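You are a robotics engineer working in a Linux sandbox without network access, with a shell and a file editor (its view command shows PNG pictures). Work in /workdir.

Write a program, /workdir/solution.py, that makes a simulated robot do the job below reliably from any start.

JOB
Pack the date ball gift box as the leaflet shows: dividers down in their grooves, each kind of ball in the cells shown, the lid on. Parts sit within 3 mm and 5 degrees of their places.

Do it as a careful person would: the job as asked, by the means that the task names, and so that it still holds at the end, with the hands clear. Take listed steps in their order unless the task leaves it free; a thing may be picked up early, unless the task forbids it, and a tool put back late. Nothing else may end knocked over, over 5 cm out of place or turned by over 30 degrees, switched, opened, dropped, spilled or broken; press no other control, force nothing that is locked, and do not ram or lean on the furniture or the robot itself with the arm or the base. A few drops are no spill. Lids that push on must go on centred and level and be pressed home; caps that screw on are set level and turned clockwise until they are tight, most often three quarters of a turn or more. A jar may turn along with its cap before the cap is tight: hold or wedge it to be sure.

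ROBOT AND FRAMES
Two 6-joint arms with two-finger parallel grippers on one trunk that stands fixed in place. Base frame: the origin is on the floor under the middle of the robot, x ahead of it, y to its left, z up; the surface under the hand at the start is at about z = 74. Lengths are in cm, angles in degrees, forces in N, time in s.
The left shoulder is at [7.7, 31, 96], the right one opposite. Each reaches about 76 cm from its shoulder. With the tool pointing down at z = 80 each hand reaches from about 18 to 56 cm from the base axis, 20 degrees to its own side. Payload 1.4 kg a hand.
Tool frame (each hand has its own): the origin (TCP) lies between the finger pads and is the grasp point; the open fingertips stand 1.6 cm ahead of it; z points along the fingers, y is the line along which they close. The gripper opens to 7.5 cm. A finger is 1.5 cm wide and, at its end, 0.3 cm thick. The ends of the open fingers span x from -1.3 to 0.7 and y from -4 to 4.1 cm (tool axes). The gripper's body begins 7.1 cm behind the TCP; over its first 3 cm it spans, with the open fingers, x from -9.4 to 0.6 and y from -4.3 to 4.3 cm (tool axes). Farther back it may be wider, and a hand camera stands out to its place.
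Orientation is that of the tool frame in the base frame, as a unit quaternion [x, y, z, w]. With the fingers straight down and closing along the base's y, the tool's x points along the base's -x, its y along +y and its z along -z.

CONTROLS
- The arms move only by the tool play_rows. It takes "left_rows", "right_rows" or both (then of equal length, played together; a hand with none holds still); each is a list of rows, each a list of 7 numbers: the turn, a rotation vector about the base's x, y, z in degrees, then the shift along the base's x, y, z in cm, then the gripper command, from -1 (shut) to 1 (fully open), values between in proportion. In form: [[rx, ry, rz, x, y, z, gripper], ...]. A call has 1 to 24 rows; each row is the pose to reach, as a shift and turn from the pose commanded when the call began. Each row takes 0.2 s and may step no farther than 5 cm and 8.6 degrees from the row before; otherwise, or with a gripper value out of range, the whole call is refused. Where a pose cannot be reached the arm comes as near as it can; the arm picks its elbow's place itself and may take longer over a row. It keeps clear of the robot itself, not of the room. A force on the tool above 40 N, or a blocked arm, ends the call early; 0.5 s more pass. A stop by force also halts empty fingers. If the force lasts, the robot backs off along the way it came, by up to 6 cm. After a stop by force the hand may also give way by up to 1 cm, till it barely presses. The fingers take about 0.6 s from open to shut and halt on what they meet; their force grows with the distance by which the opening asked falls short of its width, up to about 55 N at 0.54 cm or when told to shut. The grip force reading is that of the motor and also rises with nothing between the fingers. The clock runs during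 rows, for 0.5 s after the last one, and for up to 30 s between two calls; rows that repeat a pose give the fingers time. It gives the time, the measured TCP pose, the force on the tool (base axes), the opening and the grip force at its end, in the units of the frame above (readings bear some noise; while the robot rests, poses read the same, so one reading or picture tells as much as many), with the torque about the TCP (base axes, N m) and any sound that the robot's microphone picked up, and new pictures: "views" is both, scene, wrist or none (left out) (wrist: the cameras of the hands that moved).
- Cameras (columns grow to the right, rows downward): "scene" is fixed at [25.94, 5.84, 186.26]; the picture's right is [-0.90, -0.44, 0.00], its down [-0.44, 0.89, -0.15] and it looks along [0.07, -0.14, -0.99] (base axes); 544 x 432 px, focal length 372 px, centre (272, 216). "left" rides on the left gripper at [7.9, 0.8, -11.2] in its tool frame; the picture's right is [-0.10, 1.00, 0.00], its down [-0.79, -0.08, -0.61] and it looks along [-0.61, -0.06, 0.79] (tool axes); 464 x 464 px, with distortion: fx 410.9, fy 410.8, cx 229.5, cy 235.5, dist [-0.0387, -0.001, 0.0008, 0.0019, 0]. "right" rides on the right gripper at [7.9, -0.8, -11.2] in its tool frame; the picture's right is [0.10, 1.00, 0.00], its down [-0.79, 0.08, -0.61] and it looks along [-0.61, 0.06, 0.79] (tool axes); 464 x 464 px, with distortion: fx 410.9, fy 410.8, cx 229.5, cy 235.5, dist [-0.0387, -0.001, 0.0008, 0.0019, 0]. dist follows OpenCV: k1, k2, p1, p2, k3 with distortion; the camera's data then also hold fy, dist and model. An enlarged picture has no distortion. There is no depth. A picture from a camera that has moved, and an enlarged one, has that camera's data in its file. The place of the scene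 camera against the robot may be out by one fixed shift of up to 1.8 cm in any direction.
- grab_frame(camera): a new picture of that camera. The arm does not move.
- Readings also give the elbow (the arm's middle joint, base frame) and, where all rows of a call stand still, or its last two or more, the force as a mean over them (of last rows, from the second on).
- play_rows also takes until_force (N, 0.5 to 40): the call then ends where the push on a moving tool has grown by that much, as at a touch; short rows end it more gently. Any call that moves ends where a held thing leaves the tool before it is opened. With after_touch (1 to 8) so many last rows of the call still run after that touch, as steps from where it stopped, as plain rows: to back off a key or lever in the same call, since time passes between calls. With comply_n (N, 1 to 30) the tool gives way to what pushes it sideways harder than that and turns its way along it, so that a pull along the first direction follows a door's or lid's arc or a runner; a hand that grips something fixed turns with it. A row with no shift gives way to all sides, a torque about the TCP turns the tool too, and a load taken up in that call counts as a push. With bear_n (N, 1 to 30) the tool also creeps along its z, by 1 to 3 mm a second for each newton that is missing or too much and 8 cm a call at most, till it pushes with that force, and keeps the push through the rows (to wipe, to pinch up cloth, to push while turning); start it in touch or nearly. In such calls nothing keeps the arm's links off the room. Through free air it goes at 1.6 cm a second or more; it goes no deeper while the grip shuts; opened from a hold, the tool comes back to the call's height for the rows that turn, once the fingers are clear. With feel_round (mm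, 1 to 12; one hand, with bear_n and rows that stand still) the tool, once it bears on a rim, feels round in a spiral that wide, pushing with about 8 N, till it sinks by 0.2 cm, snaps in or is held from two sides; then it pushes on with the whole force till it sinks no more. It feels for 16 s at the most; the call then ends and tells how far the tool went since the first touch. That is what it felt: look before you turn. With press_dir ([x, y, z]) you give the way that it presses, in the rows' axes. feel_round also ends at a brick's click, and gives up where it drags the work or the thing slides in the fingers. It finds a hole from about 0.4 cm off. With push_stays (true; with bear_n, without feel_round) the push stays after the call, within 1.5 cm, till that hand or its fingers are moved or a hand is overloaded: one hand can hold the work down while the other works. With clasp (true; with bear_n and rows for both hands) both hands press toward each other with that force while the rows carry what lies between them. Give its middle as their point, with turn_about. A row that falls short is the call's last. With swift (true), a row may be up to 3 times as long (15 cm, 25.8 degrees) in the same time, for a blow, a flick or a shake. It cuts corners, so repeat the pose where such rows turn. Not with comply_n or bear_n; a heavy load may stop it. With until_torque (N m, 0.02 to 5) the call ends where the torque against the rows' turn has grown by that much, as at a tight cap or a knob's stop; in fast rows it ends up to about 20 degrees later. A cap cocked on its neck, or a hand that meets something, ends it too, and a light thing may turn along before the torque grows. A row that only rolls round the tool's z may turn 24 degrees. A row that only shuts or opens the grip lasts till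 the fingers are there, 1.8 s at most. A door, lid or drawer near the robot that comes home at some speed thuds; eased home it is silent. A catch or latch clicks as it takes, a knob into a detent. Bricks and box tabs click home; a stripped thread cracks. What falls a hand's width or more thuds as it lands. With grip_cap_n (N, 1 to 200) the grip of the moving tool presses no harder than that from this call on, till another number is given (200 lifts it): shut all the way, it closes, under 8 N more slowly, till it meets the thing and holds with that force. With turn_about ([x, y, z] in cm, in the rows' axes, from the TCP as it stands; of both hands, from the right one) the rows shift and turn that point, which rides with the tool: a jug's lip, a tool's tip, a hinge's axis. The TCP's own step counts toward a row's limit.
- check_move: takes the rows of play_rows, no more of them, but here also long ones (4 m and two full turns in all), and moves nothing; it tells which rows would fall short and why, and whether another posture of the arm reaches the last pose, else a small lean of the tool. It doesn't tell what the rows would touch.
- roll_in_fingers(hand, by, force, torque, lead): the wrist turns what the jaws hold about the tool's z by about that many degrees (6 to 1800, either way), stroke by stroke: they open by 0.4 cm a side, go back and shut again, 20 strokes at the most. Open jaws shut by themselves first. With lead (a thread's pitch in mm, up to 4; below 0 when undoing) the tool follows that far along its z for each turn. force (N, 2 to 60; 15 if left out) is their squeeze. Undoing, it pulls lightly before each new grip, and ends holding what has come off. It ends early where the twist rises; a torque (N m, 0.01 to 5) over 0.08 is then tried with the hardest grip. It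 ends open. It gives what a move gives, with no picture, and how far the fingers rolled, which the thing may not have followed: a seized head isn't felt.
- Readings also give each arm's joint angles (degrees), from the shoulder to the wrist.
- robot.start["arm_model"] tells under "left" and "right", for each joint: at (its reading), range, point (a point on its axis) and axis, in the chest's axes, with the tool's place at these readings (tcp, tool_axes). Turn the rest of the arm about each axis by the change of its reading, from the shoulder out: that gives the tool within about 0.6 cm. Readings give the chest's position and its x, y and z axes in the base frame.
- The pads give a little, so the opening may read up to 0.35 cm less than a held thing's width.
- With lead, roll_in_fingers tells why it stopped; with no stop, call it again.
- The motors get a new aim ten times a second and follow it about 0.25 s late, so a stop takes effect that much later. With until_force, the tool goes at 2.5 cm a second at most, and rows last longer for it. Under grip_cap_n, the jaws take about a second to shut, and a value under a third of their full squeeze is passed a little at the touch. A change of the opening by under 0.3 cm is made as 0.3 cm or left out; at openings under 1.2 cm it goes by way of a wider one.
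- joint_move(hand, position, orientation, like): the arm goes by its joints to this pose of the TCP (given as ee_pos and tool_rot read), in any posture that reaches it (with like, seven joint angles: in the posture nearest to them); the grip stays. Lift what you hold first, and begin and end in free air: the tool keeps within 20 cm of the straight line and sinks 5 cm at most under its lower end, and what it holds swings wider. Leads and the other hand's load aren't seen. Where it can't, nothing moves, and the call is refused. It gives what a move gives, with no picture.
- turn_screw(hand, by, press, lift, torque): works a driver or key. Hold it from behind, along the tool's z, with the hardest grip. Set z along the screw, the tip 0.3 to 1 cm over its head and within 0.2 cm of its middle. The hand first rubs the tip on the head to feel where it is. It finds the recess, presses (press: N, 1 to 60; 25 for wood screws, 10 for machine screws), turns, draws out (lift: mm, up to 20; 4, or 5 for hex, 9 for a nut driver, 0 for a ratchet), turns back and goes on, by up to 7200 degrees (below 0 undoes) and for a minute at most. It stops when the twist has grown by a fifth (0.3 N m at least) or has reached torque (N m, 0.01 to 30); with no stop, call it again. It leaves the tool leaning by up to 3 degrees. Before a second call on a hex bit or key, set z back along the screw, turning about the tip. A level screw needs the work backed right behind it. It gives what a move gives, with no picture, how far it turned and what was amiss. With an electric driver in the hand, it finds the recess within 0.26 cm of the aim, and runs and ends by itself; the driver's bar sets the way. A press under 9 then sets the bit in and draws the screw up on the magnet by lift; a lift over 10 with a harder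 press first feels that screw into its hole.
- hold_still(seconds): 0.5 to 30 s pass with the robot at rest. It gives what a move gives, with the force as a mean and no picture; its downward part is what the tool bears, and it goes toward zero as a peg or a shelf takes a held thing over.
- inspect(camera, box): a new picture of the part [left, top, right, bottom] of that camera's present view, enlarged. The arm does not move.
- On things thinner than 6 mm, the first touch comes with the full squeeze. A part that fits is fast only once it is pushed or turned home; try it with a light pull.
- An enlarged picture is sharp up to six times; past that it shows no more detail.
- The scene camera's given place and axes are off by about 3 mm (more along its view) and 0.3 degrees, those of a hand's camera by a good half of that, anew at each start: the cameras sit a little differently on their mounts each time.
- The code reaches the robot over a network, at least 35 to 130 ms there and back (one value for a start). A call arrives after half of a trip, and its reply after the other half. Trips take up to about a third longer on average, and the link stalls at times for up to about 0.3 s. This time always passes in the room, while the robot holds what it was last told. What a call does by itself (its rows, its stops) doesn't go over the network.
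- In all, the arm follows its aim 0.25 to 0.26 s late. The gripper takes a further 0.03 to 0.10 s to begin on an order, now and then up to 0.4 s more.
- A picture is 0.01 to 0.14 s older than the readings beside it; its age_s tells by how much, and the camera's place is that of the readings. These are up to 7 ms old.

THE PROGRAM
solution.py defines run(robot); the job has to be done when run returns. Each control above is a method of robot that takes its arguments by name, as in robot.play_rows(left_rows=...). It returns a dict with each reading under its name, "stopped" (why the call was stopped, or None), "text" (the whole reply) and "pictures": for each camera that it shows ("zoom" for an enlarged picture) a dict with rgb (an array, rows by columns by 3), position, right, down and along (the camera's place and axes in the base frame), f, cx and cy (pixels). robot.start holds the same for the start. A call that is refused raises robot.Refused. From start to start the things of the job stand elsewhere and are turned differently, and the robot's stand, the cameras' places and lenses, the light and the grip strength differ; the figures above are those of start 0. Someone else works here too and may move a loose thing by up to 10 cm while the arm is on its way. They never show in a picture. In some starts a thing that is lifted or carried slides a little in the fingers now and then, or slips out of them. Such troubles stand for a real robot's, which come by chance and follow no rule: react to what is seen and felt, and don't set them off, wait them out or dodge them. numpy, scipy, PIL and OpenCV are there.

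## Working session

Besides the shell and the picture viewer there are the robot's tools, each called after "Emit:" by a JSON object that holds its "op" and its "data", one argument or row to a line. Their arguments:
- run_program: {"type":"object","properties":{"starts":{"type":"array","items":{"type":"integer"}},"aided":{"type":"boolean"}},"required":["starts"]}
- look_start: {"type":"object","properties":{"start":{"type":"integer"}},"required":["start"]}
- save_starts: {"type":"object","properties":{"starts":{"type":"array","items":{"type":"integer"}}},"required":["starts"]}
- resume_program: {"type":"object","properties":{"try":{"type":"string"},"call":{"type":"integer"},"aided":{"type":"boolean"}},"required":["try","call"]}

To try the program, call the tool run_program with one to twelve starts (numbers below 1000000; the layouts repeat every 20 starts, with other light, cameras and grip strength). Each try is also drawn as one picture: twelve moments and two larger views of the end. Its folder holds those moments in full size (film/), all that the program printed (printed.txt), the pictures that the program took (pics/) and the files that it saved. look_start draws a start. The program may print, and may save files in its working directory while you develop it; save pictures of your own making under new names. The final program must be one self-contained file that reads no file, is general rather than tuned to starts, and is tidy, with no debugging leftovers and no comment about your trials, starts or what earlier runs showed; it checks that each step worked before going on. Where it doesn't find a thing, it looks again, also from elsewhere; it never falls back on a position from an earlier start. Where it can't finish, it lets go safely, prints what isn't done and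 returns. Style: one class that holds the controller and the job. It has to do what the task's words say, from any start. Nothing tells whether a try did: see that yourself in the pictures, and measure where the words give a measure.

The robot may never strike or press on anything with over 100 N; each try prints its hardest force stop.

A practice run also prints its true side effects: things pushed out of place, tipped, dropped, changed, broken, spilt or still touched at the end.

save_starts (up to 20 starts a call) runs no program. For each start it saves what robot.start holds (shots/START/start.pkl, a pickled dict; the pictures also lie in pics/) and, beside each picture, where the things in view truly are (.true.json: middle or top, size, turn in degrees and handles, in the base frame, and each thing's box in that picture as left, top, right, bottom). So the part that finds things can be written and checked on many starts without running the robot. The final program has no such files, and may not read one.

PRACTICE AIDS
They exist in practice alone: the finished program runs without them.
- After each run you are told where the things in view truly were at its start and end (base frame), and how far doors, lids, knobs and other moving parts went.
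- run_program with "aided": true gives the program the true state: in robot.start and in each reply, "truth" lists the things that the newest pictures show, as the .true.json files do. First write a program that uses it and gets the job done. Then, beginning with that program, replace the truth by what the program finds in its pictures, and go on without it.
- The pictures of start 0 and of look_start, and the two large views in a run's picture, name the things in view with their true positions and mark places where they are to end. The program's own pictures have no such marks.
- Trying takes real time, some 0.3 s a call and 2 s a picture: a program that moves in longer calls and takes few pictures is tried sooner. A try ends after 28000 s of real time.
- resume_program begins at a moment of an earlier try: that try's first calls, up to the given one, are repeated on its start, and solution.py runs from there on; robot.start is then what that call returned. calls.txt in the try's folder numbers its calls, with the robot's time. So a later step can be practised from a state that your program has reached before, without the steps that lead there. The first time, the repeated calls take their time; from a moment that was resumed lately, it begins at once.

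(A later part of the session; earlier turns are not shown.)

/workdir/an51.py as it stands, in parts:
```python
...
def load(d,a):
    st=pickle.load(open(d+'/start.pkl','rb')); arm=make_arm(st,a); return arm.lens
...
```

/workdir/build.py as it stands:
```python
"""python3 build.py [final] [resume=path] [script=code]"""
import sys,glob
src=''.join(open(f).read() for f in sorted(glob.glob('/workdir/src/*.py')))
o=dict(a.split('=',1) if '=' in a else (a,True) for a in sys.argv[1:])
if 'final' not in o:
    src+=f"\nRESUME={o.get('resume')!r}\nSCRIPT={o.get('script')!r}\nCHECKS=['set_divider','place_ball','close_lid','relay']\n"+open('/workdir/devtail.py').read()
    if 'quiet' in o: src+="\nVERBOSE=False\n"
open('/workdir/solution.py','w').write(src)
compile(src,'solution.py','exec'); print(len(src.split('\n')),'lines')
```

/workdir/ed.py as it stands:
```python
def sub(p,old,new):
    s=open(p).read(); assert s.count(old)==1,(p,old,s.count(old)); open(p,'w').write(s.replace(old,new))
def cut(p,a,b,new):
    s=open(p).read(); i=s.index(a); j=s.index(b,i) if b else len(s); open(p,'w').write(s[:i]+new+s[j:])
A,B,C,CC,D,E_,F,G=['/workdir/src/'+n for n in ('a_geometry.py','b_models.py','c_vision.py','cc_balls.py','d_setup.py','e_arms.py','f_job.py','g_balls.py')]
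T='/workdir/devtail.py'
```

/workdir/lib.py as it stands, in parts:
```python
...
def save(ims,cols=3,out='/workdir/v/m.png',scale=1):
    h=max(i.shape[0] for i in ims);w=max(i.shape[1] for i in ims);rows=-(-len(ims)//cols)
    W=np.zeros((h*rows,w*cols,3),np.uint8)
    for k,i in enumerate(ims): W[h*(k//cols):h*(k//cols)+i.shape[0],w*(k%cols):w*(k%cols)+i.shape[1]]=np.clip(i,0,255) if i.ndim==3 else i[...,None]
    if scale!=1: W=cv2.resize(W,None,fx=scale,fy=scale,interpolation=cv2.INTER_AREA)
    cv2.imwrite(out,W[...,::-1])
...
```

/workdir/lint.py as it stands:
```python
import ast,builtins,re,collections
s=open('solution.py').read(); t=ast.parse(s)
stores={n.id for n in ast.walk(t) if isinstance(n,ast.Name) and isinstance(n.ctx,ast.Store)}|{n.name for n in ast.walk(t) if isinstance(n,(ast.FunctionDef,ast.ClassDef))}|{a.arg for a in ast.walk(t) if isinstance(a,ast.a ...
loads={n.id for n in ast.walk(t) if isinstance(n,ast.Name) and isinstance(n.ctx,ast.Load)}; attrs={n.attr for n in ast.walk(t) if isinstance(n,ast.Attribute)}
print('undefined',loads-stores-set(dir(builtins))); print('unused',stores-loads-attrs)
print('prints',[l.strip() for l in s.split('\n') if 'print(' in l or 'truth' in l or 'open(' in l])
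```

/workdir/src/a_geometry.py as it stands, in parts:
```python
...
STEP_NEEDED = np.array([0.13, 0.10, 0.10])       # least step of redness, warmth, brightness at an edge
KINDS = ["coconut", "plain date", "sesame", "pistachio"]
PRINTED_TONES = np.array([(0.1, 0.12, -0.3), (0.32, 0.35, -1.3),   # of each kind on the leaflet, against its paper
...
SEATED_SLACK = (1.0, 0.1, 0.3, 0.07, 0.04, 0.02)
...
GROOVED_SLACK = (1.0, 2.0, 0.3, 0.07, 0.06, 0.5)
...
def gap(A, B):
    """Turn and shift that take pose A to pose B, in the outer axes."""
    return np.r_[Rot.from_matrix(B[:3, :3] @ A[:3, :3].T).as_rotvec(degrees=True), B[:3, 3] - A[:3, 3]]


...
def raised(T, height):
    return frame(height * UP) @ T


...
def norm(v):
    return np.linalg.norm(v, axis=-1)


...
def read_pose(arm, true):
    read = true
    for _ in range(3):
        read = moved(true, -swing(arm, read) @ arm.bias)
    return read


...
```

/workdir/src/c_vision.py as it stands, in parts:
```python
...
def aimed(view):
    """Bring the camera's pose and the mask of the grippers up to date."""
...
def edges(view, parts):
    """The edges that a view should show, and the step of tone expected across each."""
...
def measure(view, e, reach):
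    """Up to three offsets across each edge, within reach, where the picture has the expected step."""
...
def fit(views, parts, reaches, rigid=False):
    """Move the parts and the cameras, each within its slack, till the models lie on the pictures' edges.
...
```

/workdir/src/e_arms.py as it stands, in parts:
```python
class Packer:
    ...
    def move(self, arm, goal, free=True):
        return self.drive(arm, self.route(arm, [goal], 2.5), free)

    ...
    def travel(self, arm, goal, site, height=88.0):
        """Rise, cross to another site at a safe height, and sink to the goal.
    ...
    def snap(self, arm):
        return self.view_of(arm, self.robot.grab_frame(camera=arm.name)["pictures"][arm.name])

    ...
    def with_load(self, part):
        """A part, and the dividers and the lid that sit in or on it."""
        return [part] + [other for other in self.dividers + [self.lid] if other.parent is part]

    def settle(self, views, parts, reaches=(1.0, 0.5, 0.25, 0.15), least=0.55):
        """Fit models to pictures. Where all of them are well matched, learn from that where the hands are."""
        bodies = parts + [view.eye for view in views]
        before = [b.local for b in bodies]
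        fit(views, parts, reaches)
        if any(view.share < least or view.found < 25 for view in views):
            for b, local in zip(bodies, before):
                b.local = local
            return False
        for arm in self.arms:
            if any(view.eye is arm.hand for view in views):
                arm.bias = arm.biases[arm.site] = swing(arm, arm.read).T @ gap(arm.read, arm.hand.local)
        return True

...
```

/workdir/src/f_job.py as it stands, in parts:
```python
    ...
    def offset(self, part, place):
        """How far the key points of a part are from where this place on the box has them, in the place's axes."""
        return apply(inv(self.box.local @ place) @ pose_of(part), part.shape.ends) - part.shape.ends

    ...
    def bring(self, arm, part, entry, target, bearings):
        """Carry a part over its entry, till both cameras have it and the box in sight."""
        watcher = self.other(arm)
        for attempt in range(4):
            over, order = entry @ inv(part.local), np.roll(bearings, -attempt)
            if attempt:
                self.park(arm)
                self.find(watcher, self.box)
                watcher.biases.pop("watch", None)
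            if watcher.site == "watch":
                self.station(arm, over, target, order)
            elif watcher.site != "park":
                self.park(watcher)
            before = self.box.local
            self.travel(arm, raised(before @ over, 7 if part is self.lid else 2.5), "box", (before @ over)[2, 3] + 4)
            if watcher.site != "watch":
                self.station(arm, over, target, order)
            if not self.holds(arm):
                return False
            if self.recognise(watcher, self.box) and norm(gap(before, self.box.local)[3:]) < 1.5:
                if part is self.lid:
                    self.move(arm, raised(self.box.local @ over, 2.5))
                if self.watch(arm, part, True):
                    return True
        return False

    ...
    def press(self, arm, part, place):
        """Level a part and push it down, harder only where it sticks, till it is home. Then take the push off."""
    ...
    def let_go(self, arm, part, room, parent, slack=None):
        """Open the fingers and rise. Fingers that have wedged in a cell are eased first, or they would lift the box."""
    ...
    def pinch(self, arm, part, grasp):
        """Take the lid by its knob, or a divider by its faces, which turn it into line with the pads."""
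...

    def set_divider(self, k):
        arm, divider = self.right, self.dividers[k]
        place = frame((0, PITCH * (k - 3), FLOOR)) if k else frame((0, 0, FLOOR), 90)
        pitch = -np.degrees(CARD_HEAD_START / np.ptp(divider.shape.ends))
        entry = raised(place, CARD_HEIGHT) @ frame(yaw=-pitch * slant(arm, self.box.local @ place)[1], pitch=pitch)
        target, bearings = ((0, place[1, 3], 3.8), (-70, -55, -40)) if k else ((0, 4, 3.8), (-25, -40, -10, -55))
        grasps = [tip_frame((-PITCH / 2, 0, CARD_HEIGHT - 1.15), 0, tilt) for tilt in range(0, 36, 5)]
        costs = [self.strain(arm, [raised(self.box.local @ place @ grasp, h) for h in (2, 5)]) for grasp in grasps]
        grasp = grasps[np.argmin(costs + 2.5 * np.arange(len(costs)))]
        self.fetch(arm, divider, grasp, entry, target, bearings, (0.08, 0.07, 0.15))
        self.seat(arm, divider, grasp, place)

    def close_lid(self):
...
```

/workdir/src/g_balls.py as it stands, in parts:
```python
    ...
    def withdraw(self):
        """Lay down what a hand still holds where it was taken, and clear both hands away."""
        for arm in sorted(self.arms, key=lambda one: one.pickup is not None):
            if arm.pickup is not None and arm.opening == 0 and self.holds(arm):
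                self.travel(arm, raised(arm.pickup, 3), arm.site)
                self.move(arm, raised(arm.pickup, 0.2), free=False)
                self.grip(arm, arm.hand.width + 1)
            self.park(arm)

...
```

```bash
cd /workdir; cat lib.py | head -30; cat > an54.py <<'EOF'
import sys
from lib import *
ims=[]
for f in sys.argv[1:]:
    views,parts,reaches,a,k=pickle.load(open(f,'rb'))
    for v in views: v.rgb=v.rgb.astype(np.float32)
    fit(views,parts,reaches,*a,**k)
    print(f[-24:],[(p.name[:3],p.found,round(p.share,2)) for p in parts],[(v.found,round(v.share,2)) for v in views])
    for v in views:
        e=edges(aimed(v),parts); o=np.abs(measure(v,e,0.15)).min(1)<np.maximum(0.06*e.scale,1.2); im=v.rgb.astype(np.uint8).copy()
        isbox=np.array([p.name=='box' for p in parts])[e.part]; cnt=np.where(isbox,e.tone>0,e.tone<2)
        for p,g,c in zip(e.pixel,o,cnt):
            if c: cv2.circle(im,tuple(p.round().astype(int)),2,(0,255,0) if g else (0,128,255),-1)
        ims.append(im)
save(ims,min(len(ims),4))
EOF
python3 an54.py runs/052_start219/fit373.pkl; for s in runs/050_start* runs/041_start*; do grep -B1 "^seat" $s/dev.txt | tail -2 | head -1 | sed -E 's/\[[^]]*\]//g'; done
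```

```text
import sys,time,pickle,json,glob,copy
for f in sorted(glob.glob('/workdir/src/[a-d]*.py')): exec(open(f).read())
np.set_printoptions(precision=2,suppress=True,linewidth=170)
def draw(view, parts, k=1):
    im = cv2.resize(view.rgb.astype(np.uint8), None, fx=k, fy=k, interpolation=cv2.INTER_CUBIC)
    e = edges(aimed(view), parts)
    for p, h, t in zip(e.pixel, e.half, e.tone):
        a, b = ((p - 0.5 * h + .5) * k - .5) * 16, ((p + 0.5 * h + .5) * k - .5) * 16
        cv2.line(im, tuple(a.astype(int)), tuple(b.astype(int)), [(0, 255, 0), (0, 0, 255), (0, 255, 255)][t], 1, cv2.LINE_AA, 4)
    return im
def loadfit(run,n):
    views,parts,reaches,a,k=pickle.load(open(glob.glob(f'/workdir/runs/{run:03d}_*/fit{n:03d}.pkl')[0],'rb'))
    for v in views: v.rgb=v.rgb.astype(np.float32)
    return views,parts,reaches
def save(ims,cols=3,out='/workdir/v/m.png',scale=1):
    h=max(i.shape[0] for i in ims);w=max(i.shape[1] for i in ims);rows=-(-len(ims)//cols)
    W=np.zeros((h*rows,w*cols,3),np.uint8)
    for k,i in enumerate(ims): W[h*(k//cols):h*(k//cols)+i.shape[0],w*(k%cols):w*(k%cols)+i.shape[1]]=np.clip(i,0,255) if i.ndim==3 else i[...,None]
    if scale!=1: W=cv2.resize(W,None,fx=scale,fy=scale,interpolation=cv2.INTER_AREA)
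    cv2.imwrite(out,W[...,::-1])
def truth(st):
    things=[]
    for f in sorted(glob.glob(f'/workdir/shots/{st}/pics/*.true.json')):
        for t in json.load(open(f))['things']:
            if not any(t['name']==u['name'] and t['centre']==u['centre'] for u in things): things.append(t)
    return things
def true_frame(st,name,z=74):
    b=[t for t in truth(st) if t['name']==name]
    return frame((*b[0]['centre'][:2],z),wrap(b[0]['yaw']+90,180)) if b else None
def packer(st):
/052_start219/fit373.pkl [('box', 39, np.float64(0.51)), ('lon', 0, np.float64(0.0)), ('sho', 6, np.float64(0.86)), ('sho', 1, np.float64(0.17)), ('sho', 0, np.float64(0.0)), ('sho', 0, np.float64(0.0)), ('sho', 0, 0.0), ('lid', 118, np.float64(0.65))] [(67, np.float64(0.47)), (97, np.float64(0.62))]
 fit349 c709 0.2s box:54/0.61 lid:122/0.79 l=0.75 r=0.64
 fit364 c664 0.2s box:60/0.61 lid:143/0.85 l=0.88 r=0.57
 fit372 c702 0.2s box:47/0.58 lid:151/0.88 l=0.49 r=0.81
 fit412 c864 0.1s box:48/0.64 lid:154/0.89 l=0.87 r=0.53
 fit388 c760 0.1s box:46/0.61 lid:102/0.71 l=0.68 r=0.65
 fit351 c628 0.2s box:51/0.57 lid:118/0.81 l=0.74 r=0.54
 fit373 c699 0.2s box:51/0.64 lid:147/0.86 l=0.52 r=0.85
 fit371 c715 0.2s box:41/0.48 lid:126/0.85 l=0.70 r=0.58
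 fit350 c644 0.2s box:43/0.53 lid:154/0.80 l=0.82 r=0.57
 fit349 c649 0.2s box:60/0.63 lid:140/0.82 l=0.73 r=0.65
 fit354 c729 0.2s box:75/0.59 lid:135/0.80 l=0.74 r=0.50
 fit469 c779 0.2s box:63/0.67 lid:143/0.73 l=0.74 r=0.50
 fit372 c726 0.2s box:54/0.61 lid:152/0.82 l=0.77 r=0.60
 fit472 c988 0.1s box:41/0.53 lid:150/0.87 l=0.57 r=0.79
 fit360 c693 0.2s box:46/0.57 lid:154/0.81 l=0.76 r=0.62
 fit450 c797 0.2s box:48/0.56 lid:120/0.65 l=0.61 r=0.54
 fit424 c780 0.2s box:57/0.54 lid:136/0.80 l=0.73 r=0.54
 fit476 c1053 0.1s box:48/0.55 lid:120/0.81 l=0.71 r=0.54
 fit418 c843 0.2s box:62/0.64 lid:109/0.76 l=0.73 r=0.57
 fit342 c675 0.2s box:69/0.59 lid:115/0.78 l=0.71 r=0.62
 fit419 c768 0.2s box:37/0.41 lid:131/0.78 l=0.47 r=0.71
 fit368 c816 0.1s box:46/0.57 lid:116/0.78 l=0.70 r=0.58
 fit357 c667 0.2s box:46/0.54 lid:129/0.75 l=0.69 r=0.60
 fit374 c744 0.1s box:36/0.51 lid:143/0.83 l=0.62 r=0.74
```

View /workdir/v/m.png

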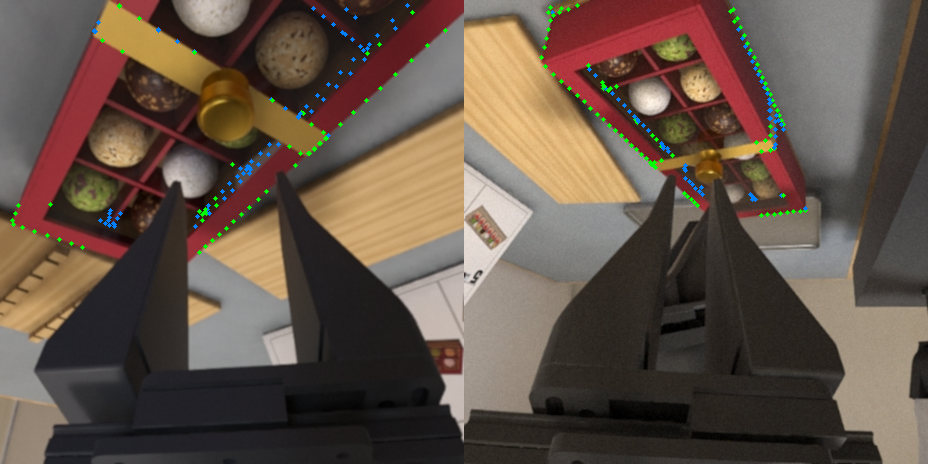

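```bash
cd /workdir; python3 - <<'EOF'
from ed import *
sub(E_,'''        """Fit models to pictures. Where all of them are well matched, learn from that where the hands are."""
''','''        """Fit models to pictures. Where all of them are well matched, learn from that where the hands are."""
        if parts[0] is self.box and parts[-1] is self.lid:
            least *= WINDOW_LOSS
''')
sub(A,"KINDS = [","WINDOW_LOSS = 0.7                                # fewer edges show through the lid's tinted window\nKINDS = [")
cut(F,"        for _ in range(3):\n            self.press(arm, part, place)","    def set_divider(",'''        for attempt in range(4):
            if attempt and not self.pinch(arm, part, grasp):
                continue
            self.press(arm, part, place)
            self.let_go(arm, part, 1.1, self.box, GROOVED_SLACK)
            part.local[:2, 3] = place[:2, 3]
            views = [self.snap(one) for one in self.arms]
            seen = self.settle(views, self.with_load(self.box), (0.6, 0.3, 0.15), 0.45)
            if seen and part.share > 0.5 and self.offset(part, place)[:, 2].max() < 0.2:
                part.local, part.slack = place, SEATED_SLACK
                return
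        raise RuntimeError(f"the {part.name} is not down in its place")

''')
sub(G,'''                self.travel(arm, raised(arm.pickup, 3), arm.site)
                self.move(arm, raised(arm.pickup, 0.2), free=False)
''','''                if norm(gap(arm.pickup, arm.hand.local)[3:]) > 2.5:
                    self.travel(arm, raised(arm.pickup, 3), arm.site)
                    self.move(arm, raised(arm.pickup, 0.2), free=False)
''')
EOF
cat > an55.py <<'EOF'
import re,glob,sys,collections,numpy as np
S=collections.defaultdict(list)
for r in sys.argv[1:]:
  for d in sorted(glob.glob(f'runs/{r}_start*')):
    L=open(d+'/dev.txt').read().split('\n'); ph='prep'
    for i,l in enumerate(L):
        if l.startswith('== ') and 'checkpoint' not in l: ph=l.split()[1]+('0' if l.endswith('divider 0') else '')
        if l.startswith(' fit'):
            v=[float(x) for x in re.findall(r'[lr]=([\d.]+)',l)]; p=re.findall(r'(\w+):(\d+)/([\d.]+)',l)
            nxt=L[i+1].split()[0] if L[i+1].strip() else ''
            if len(v)==2:
                k=(ph,'seat' if nxt=='seat' else 'watch'); S[k+('view',)].append((min(v),d[-12:],l.split()[0]))
                if ph.startswith(('set','close')): S[k+('part',)].append((float(p[-1][2]),d[-12:],l.split()[0]))
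            elif not nxt.startswith('fit'):
                S[(ph,p[0][0],'single')].append((v[0],d[-12:],l.split()[0]))
        if l.startswith('rests'): S[('rests',)].append((float(l.split()[1]),d[-12:],''))
        if l.startswith('seat'): S[(ph,'height')].append((-max(np.array(l[6:-1].split(),float)[2::3]),d[-12:],''))
for k,v in sorted(S.items()):
    v.sort(); print(*k,len(v),'low',[round(float(x[0]),2) for x in v[:6]],'median',round(float(v[len(v)//2][0]),2),v[0][1:])
EOF
python3 an55.py 050 052 041
```

```text
close_lid box single 19 low [0.36, 0.44, 0.46, 0.76, 0.79, 0.79] median 0.84 ('/041_start56', 'fit448')
close_lid height 25 low [-0.09, -0.09, -0.09, -0.08, -0.07, -0.07] median -0.06 ('/041_start59', '')
close_lid lid single 86 low [0.52, 0.53, 0.54, 0.55, 0.55, 0.56] median 0.73 ('050_start104', 'fit373')
close_lid seat part 25 low [0.65, 0.65, 0.71, 0.73, 0.75, 0.76] median 0.8 ('/041_start51', 'fit450')
close_lid seat view 25 low [0.47, 0.47, 0.49, 0.5, 0.5, 0.52] median 0.57 ('/041_start59', 'fit419')
close_lid watch part 156 low [0.59, 0.62, 0.62, 0.64, 0.65, 0.65] median 0.82 ('/041_start56', 'fit469')
close_lid watch view 156 low [0.38, 0.39, 0.45, 0.45, 0.47, 0.47] median 0.64 ('050_start111', 'fit468')
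place_ball box single 42 low [0.67, 0.71, 0.75, 0.75, 0.76, 0.76] median 0.81 ('/041_start51', 'fit381')
place_ball watch view 1305 low [0.27, 0.42, 0.46, 0.48, 0.51, 0.55] median 0.8 ('/041_start46', 'fit277')
prep box single 75 low [0.8, 0.82, 0.84, 0.84, 0.84, 0.84] median 0.88 ('050_start103', 'fit035')
prep lid single 50 low [0.72, 0.75, 0.75, 0.75, 0.77, 0.81] median 0.87 ('050_start107', 'fit028')
relay box single 8 low [0.73, 0.74, 0.74, 0.75, 0.75, 0.75] median 0.75 ('/041_start46', 'fit389')
rescue box single 3 low [0.73, 0.81, 0.84] median 0.81 ('/041_start46', 'fit424')
rescue watch view 3 low [0.68, 0.68, 0.7] median 0.68 ('/041_start46', 'fit446')
rests 381 low [0.48, 0.48, 0.58, 0.62, 0.67, 0.67] median 0.99 ('/041_start68', '')
set_divider box single 27 low [0.77, 0.82, 0.86, 0.86, 0.86, 0.87] median 0.88 ('050_start104', 'fit188')
set_divider height 125 low [-0.15, -0.1, -0.1, -0.1, -0.09, -0.08] median -0.03 ('050_start104', '')
set_divider rac single 416 low [0.64, 0.72, 0.72, 0.77, 0.79, 0.81] median 0.92 ('050_start106', 'fit117')
set_divider seat part 125 low [0.58, 0.58, 0.61, 0.62, 0.64, 0.64] median 0.75 ('050_start104', 'fit155')
set_divider seat view 125 low [0.67, 0.7, 0.71, 0.71, 0.72, 0.72] median 0.79 ('052_start219', 'fit164')
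set_divider watch part 626 low [0.5, 0.57, 0.6, 0.61, 0.61, 0.62] median 0.93 ('050_start104', 'fit177')
set_divider watch view 626 low [0.62, 0.62, 0.62, 0.63, 0.63, 0.63] median 0.86 ('050_start106', 'fit171')
set_divider0 height 25 low [-0.06, -0.06, -0.05, -0.04, -0.04, -0.04] median -0.02 ('050_start101', '')
set_divider0 rac single 112 low [0.79, 0.82, 0.82, 0.83, 0.84, 0.84] median 0.92 ('/041_start57', 'fit042')
set_divider0 seat part 25 low [0.72, 0.74, 0.75, 0.75, 0.75, 0.76] median 0.8 ('/041_start49', 'fit065')
set_divider0 seat view 25 low [0.74, 0.77, 0.78, 0.78, 0.78, 0.78] median 0.81 ('/041_start58', 'fit064')
set_divider0 watch part 158 low [0.58, 0.61, 0.61, 0.63, 0.67, 0.71] median 0.91 ('/041_start58', 'fit059')
set_divider0 watch view 158 low [0.68, 0.69, 0.7, 0.7, 0.71, 0.71] median 0.8 ('/041_start58', 'fit059')
```

```bash
cd /workdir; python3 - <<'EOF'
from ed import *
sub(F,"if seen and part.share > 0.5 and","if seen and part.share > 0.4 and")
EOF
cat > s2.py <<'EOF'
import sys
real=P.settle; n=[2]
def settle(views,parts,*a,**k):
    r=real(views,parts,*a,**k)
    if sys._getframe(1).f_code.co_name=='seat' and n[0]: n[0]-=1; print('FORCED FAIL'); return False
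    return r
P.settle=settle
P.close_lid(); P.withdraw()
EOF
sed -i 's/^def settle(views,parts,\*a,\*\*k):/def settle(views,parts,*a,real=real,n=n,sys=sys,**k):/' s2.py
python3 build.py resume=/workdir/runs/052_start219/state662.pkl script="$(cat s2.py)"
```

```text
1754 lines
```

Emit:
{"op": "resume_program", "data": {
  "try": "052_start219",
  "call": 662,
  "aided": true
}}

```text
start 219: the program ran to its end; ended at 1018 s after 0 calls; force stops 0; side effects: none; picture: runs/053_start219/film.png
truly, at the start (base frame, cm): wooden gift box middle [31.5, 6.9, 75.5], turned -83.0 degrees; long divider middle [35.4, -16.5, 76.3], turned 0.0 degrees; short divider middle [35.4, -19.6, 76.3], turned 0.0 degrees; short divider middle [35.3, -22.7, 76.3], turned 0.0 degrees; short divider middle [35.3, -25.8, 76.3], turned 0.0 degrees; short divider middle [35.3, -28.9, 76.3], turned 0.0 degrees; short divider middle [35.3, -32.0, 76.3], turned 0.0 degrees; coconut ball middle [38.2, 41.3, 76.0], turned 96.0 degrees; plain date ball middle [47.0, 37.4, 76.0], turned 170.0 degrees; sesame ball middle [25.6, 41.6, 76.0], turned -72.0 degrees; pistachio ball middle [32.2, 49.9, 75.6], turned 68.0 degrees; coconut ball middle [43.3, 44.7, 76.0], turned -95.0 degrees; plain date ball middle [37.9, 49.7, 75.6], turned 98.0 degrees; sesame ball middle [25.6, 35.4, 76.0], turned 110.0 degrees; pistachio ball middle [32.3, 35.7, 76.0], turned -67.0 degrees; coconut ball middle [38.9, 32.4, 76.0], turned 106.0 degrees
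truly, at the end (base frame, cm): wooden gift box middle [30.8, 6.0, 75.5], turned -81.0 degrees; long divider middle [30.8, 6.0, 75.9], turned 99.0 degrees; short divider middle [32.2, -3.2, 75.9], turned 9.0 degrees; short divider middle [31.4, 1.4, 75.9], turned 9.0 degrees; short divider middle [30.7, 6.0, 75.9], turned 9.0 degrees; short divider middle [30.0, 10.6, 75.9], turned 9.0 degrees; short divider middle [29.3, 15.1, 75.9], turned 9.0 degrees; coconut ball middle [34.1, -0.5, 76.4], turned 24.0 degrees; plain date ball middle [28.9, 3.4, 76.4], turned 109.0 degrees; sesame ball middle [29.5, -1.2, 76.4], turned -179.0 degrees; pistachio ball middle [30.2, -5.7, 76.4], turned -46.0 degrees; coconut ball middle [28.1, 8.0, 76.4], turned -75.0 degrees; plain date ball middle [34.9, -5.3, 76.4], turned -5.0 degrees; sesame ball middle [26.8, 17.1, 76.4], turned 54.0 degrees; pistachio ball middle [27.3, 12.6, 76.4], turned -121.0 degrees; coconut ball middle [31.2, 17.7, 76.4], turned 75.0 degrees
FAILED PicklingError("Can't pickle <function settle at 0x7fd533d844a0>: import of module '<run_path>' failed")
cpu 1 calls 662
```

```bash
cd /workdir; grep -E "FORCED|^seat|^bear|^press|Stopped|Error|!!" runs/053_start219/dev.txt | cut -c1-120; python3 build.py
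```

```text
_pickle.PicklingError: Can't pickle <function settle at 0x7fd533d844a0>: import of module '<run_path>' failed
1754 lines
```

```bash
cd /workdir; sed -i 's/^real=P.settle;/real=Packer.settle;/; s/^def settle(views,parts/def settle(self,views,parts/; s/r=real(views,parts/r=real(self,views,parts/; s/^P.settle=settle/Packer.settle=settle/' s2.py; cat s2.py; python3 build.py resume=/workdir/runs/052_start219/state662.pkl script="$(cat s2.py)"
```

```text
import sys
real=Packer.settle; n=[2]
def settle(self,views,parts,*a,real=real,n=n,sys=sys,**k):
    r=real(self,views,parts,*a,**k)
    if sys._getframe(1).f_code.co_name=='seat' and n[0]: n[0]-=1; print('FORCED FAIL'); return False
    return r
Packer.settle=settle
P.close_lid(); P.withdraw()
1754 lines
```

Emit:
{"op": "resume_program", "data": {
  "try": "052_start219",
  "call": 662,
  "aided": true
}}

```text
start 219: the program ran to its end; ended at 1132 s after 81 calls; force stops 0; side effects: none; picture: runs/054_start219/film.png
truly, at the start (base frame, cm): wooden gift box middle [31.5, 6.9, 75.5], turned -83.0 degrees; long divider middle [35.4, -16.5, 76.3], turned 0.0 degrees; short divider middle [35.4, -19.6, 76.3], turned 0.0 degrees; short divider middle [35.3, -22.7, 76.3], turned 0.0 degrees; short divider middle [35.3, -25.8, 76.3], turned 0.0 degrees; short divider middle [35.3, -28.9, 76.3], turned 0.0 degrees; short divider middle [35.3, -32.0, 76.3], turned 0.0 degrees; coconut ball middle [38.2, 41.3, 76.0], turned 96.0 degrees; plain date ball middle [47.0, 37.4, 76.0], turned 170.0 degrees; sesame ball middle [25.6, 41.6, 76.0], turned -72.0 degrees; pistachio ball middle [32.2, 49.9, 75.6], turned 68.0 degrees; coconut ball middle [43.3, 44.7, 76.0], turned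 -95.0 degrees; plain date ball middle [37.9, 49.7, 75.6], turned 98.0 degrees; sesame ball middle [25.6, 35.4, 76.0], turned 110.0 degrees; pistachio ball middle [32.3, 35.7, 76.0], turned -67.0 degrees; coconut ball middle [38.9, 32.4, 76.0], turned 106.0 degrees
truly, at the end (base frame, cm): wooden gift box middle [30.8, 6.0, 75.5], turned -81.0 degrees; long divider middle [30.8, 6.0, 75.9], turned 99.0 degrees; short divider middle [32.2, -3.2, 75.9], turned 9.0 degrees; short divider middle [31.4, 1.4, 75.9], turned 9.0 degrees; short divider middle [30.7, 6.0, 75.9], turned 9.0 degrees; short divider middle [30.0, 10.6, 75.9], turned 9.0 degrees; short divider middle [29.3, 15.1, 75.9], turned 9.0 degrees; coconut ball middle [34.1, -0.5, 76.4], turned 24.0 degrees; plain date ball middle [28.9, 3.4, 76.4], turned 109.0 degrees; sesame ball middle [29.5, -1.2, 76.4], turned -179.0 degrees; pistachio ball middle [30.2, -5.7, 76.4], turned -46.0 degrees; coconut ball middle [28.1, 8.0, 76.4], turned -75.0 degrees; plain date ball middle [34.9, -5.3, 76.4], turned -5.0 degrees; sesame ball middle [26.9, 17.1, 76.4], turned 54.0 degrees; pistachio ball middle [27.3, 12.6, 76.4], turned -121.0 degrees; coconut ball middle [31.2, 17.7, 76.4], turned 75.0 degrees
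cpu 6 calls 743
```

```bash
cd /workdir; grep -E "FORCED|^seat|^bear|^press|Stopped|Error|!!" runs/054_start219/dev.txt | cut -c1-120; python3 build.py
```

```text
press [-0.14  0.11  1.29 -0.12  0.11  1.76 -0.15  0.11  0.92 -0.13  0.11  1.4 ]
bear 2 [ 3.1 -2.3 -1.3] [-0.24 -0.03  0.02 -0.01 -0.09 -0.18]
bear 2 [-0.8  1.5  1.2] [-0.36 -0.1  -0.09  0.   -0.02 -0.18]
press [-0.18  0.09  0.18 -0.08  0.09 -0.04 -0.18  0.06  0.27 -0.08  0.06  0.05]
bear 2 [-0.8  0.   4.5] [-0.23 -0.17  0.18  0.05  0.01  0.29]
press [-0.14  0.08  0.03 -0.1   0.08 -0.06 -0.14  0.06  0.11 -0.1   0.06  0.03]
bear 0 [-0.2 -0.5 -0.5] [-0.2   0.02 -0.01  0.05 -0.03  0.13]
FORCED FAIL
press [-0.13  0.07  0.09 -0.07  0.07 -0.1  -0.13  0.05  0.09 -0.07  0.05 -0.11]
bear 2 [-2.7  2.7  4.6] [-0.22  0.07 -0.05 -0.07 -0.02  0.3 ]
press [-0.13  0.05 -0.02 -0.05  0.05 -0.09 -0.13  0.02  0.12 -0.06  0.02  0.06]
bear 5 [-1.2  1.6 10.3] [-0.17  0.24  0.03 -0.07  0.04  0.36]
press [-0.08  0.04 -0.06 -0.09  0.04 -0.07 -0.08  0.04  0.09 -0.09  0.04  0.08]
bear 0 [ 0.9 -1.4  0.2] [-0.3  -0.08 -0.07  0.07 -0.12  0.22]
FORCED FAIL
press [-0.08  0.02 -0.04 -0.06  0.02 -0.1  -0.08  0.02  0.05 -0.06  0.02 -0.01]
bear 2 [-3.1  1.2  4.9] [-0.05 -0.37  0.09 -0.01 -0.01  0.27]
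press [ 0.06  0.01 -0.12 -0.06  0.01  0.04  0.06  0.06 -0.04 -0.06  0.06  0.12]
bear 0 [-0.8  0.5  0.2] [-0.06 -0.08 -0.05  0.02 -0.09  0.12]
seat [ 0.05 -0.01 -0.01  0.   -0.01  0.04  0.05  0.01  0.01  0.    0.01  0.06]
1754 lines
```

```bash
cd /workdir && python3 build.py final && python3 lint.py; wc -l solution.py; awk 'length > 120' solution.py | wc -l; ls runs | tail -5
```

```text
1596 lines
undefined set()
unused {'_', '__init__'}
prints ['print(f"Stopped: {trouble}. Not done: {\', \'.join(name for name, _ in steps)}.")']
1595 solution.py
0
051_start322
051_start323
052_start219
053_start219
054_start219
```

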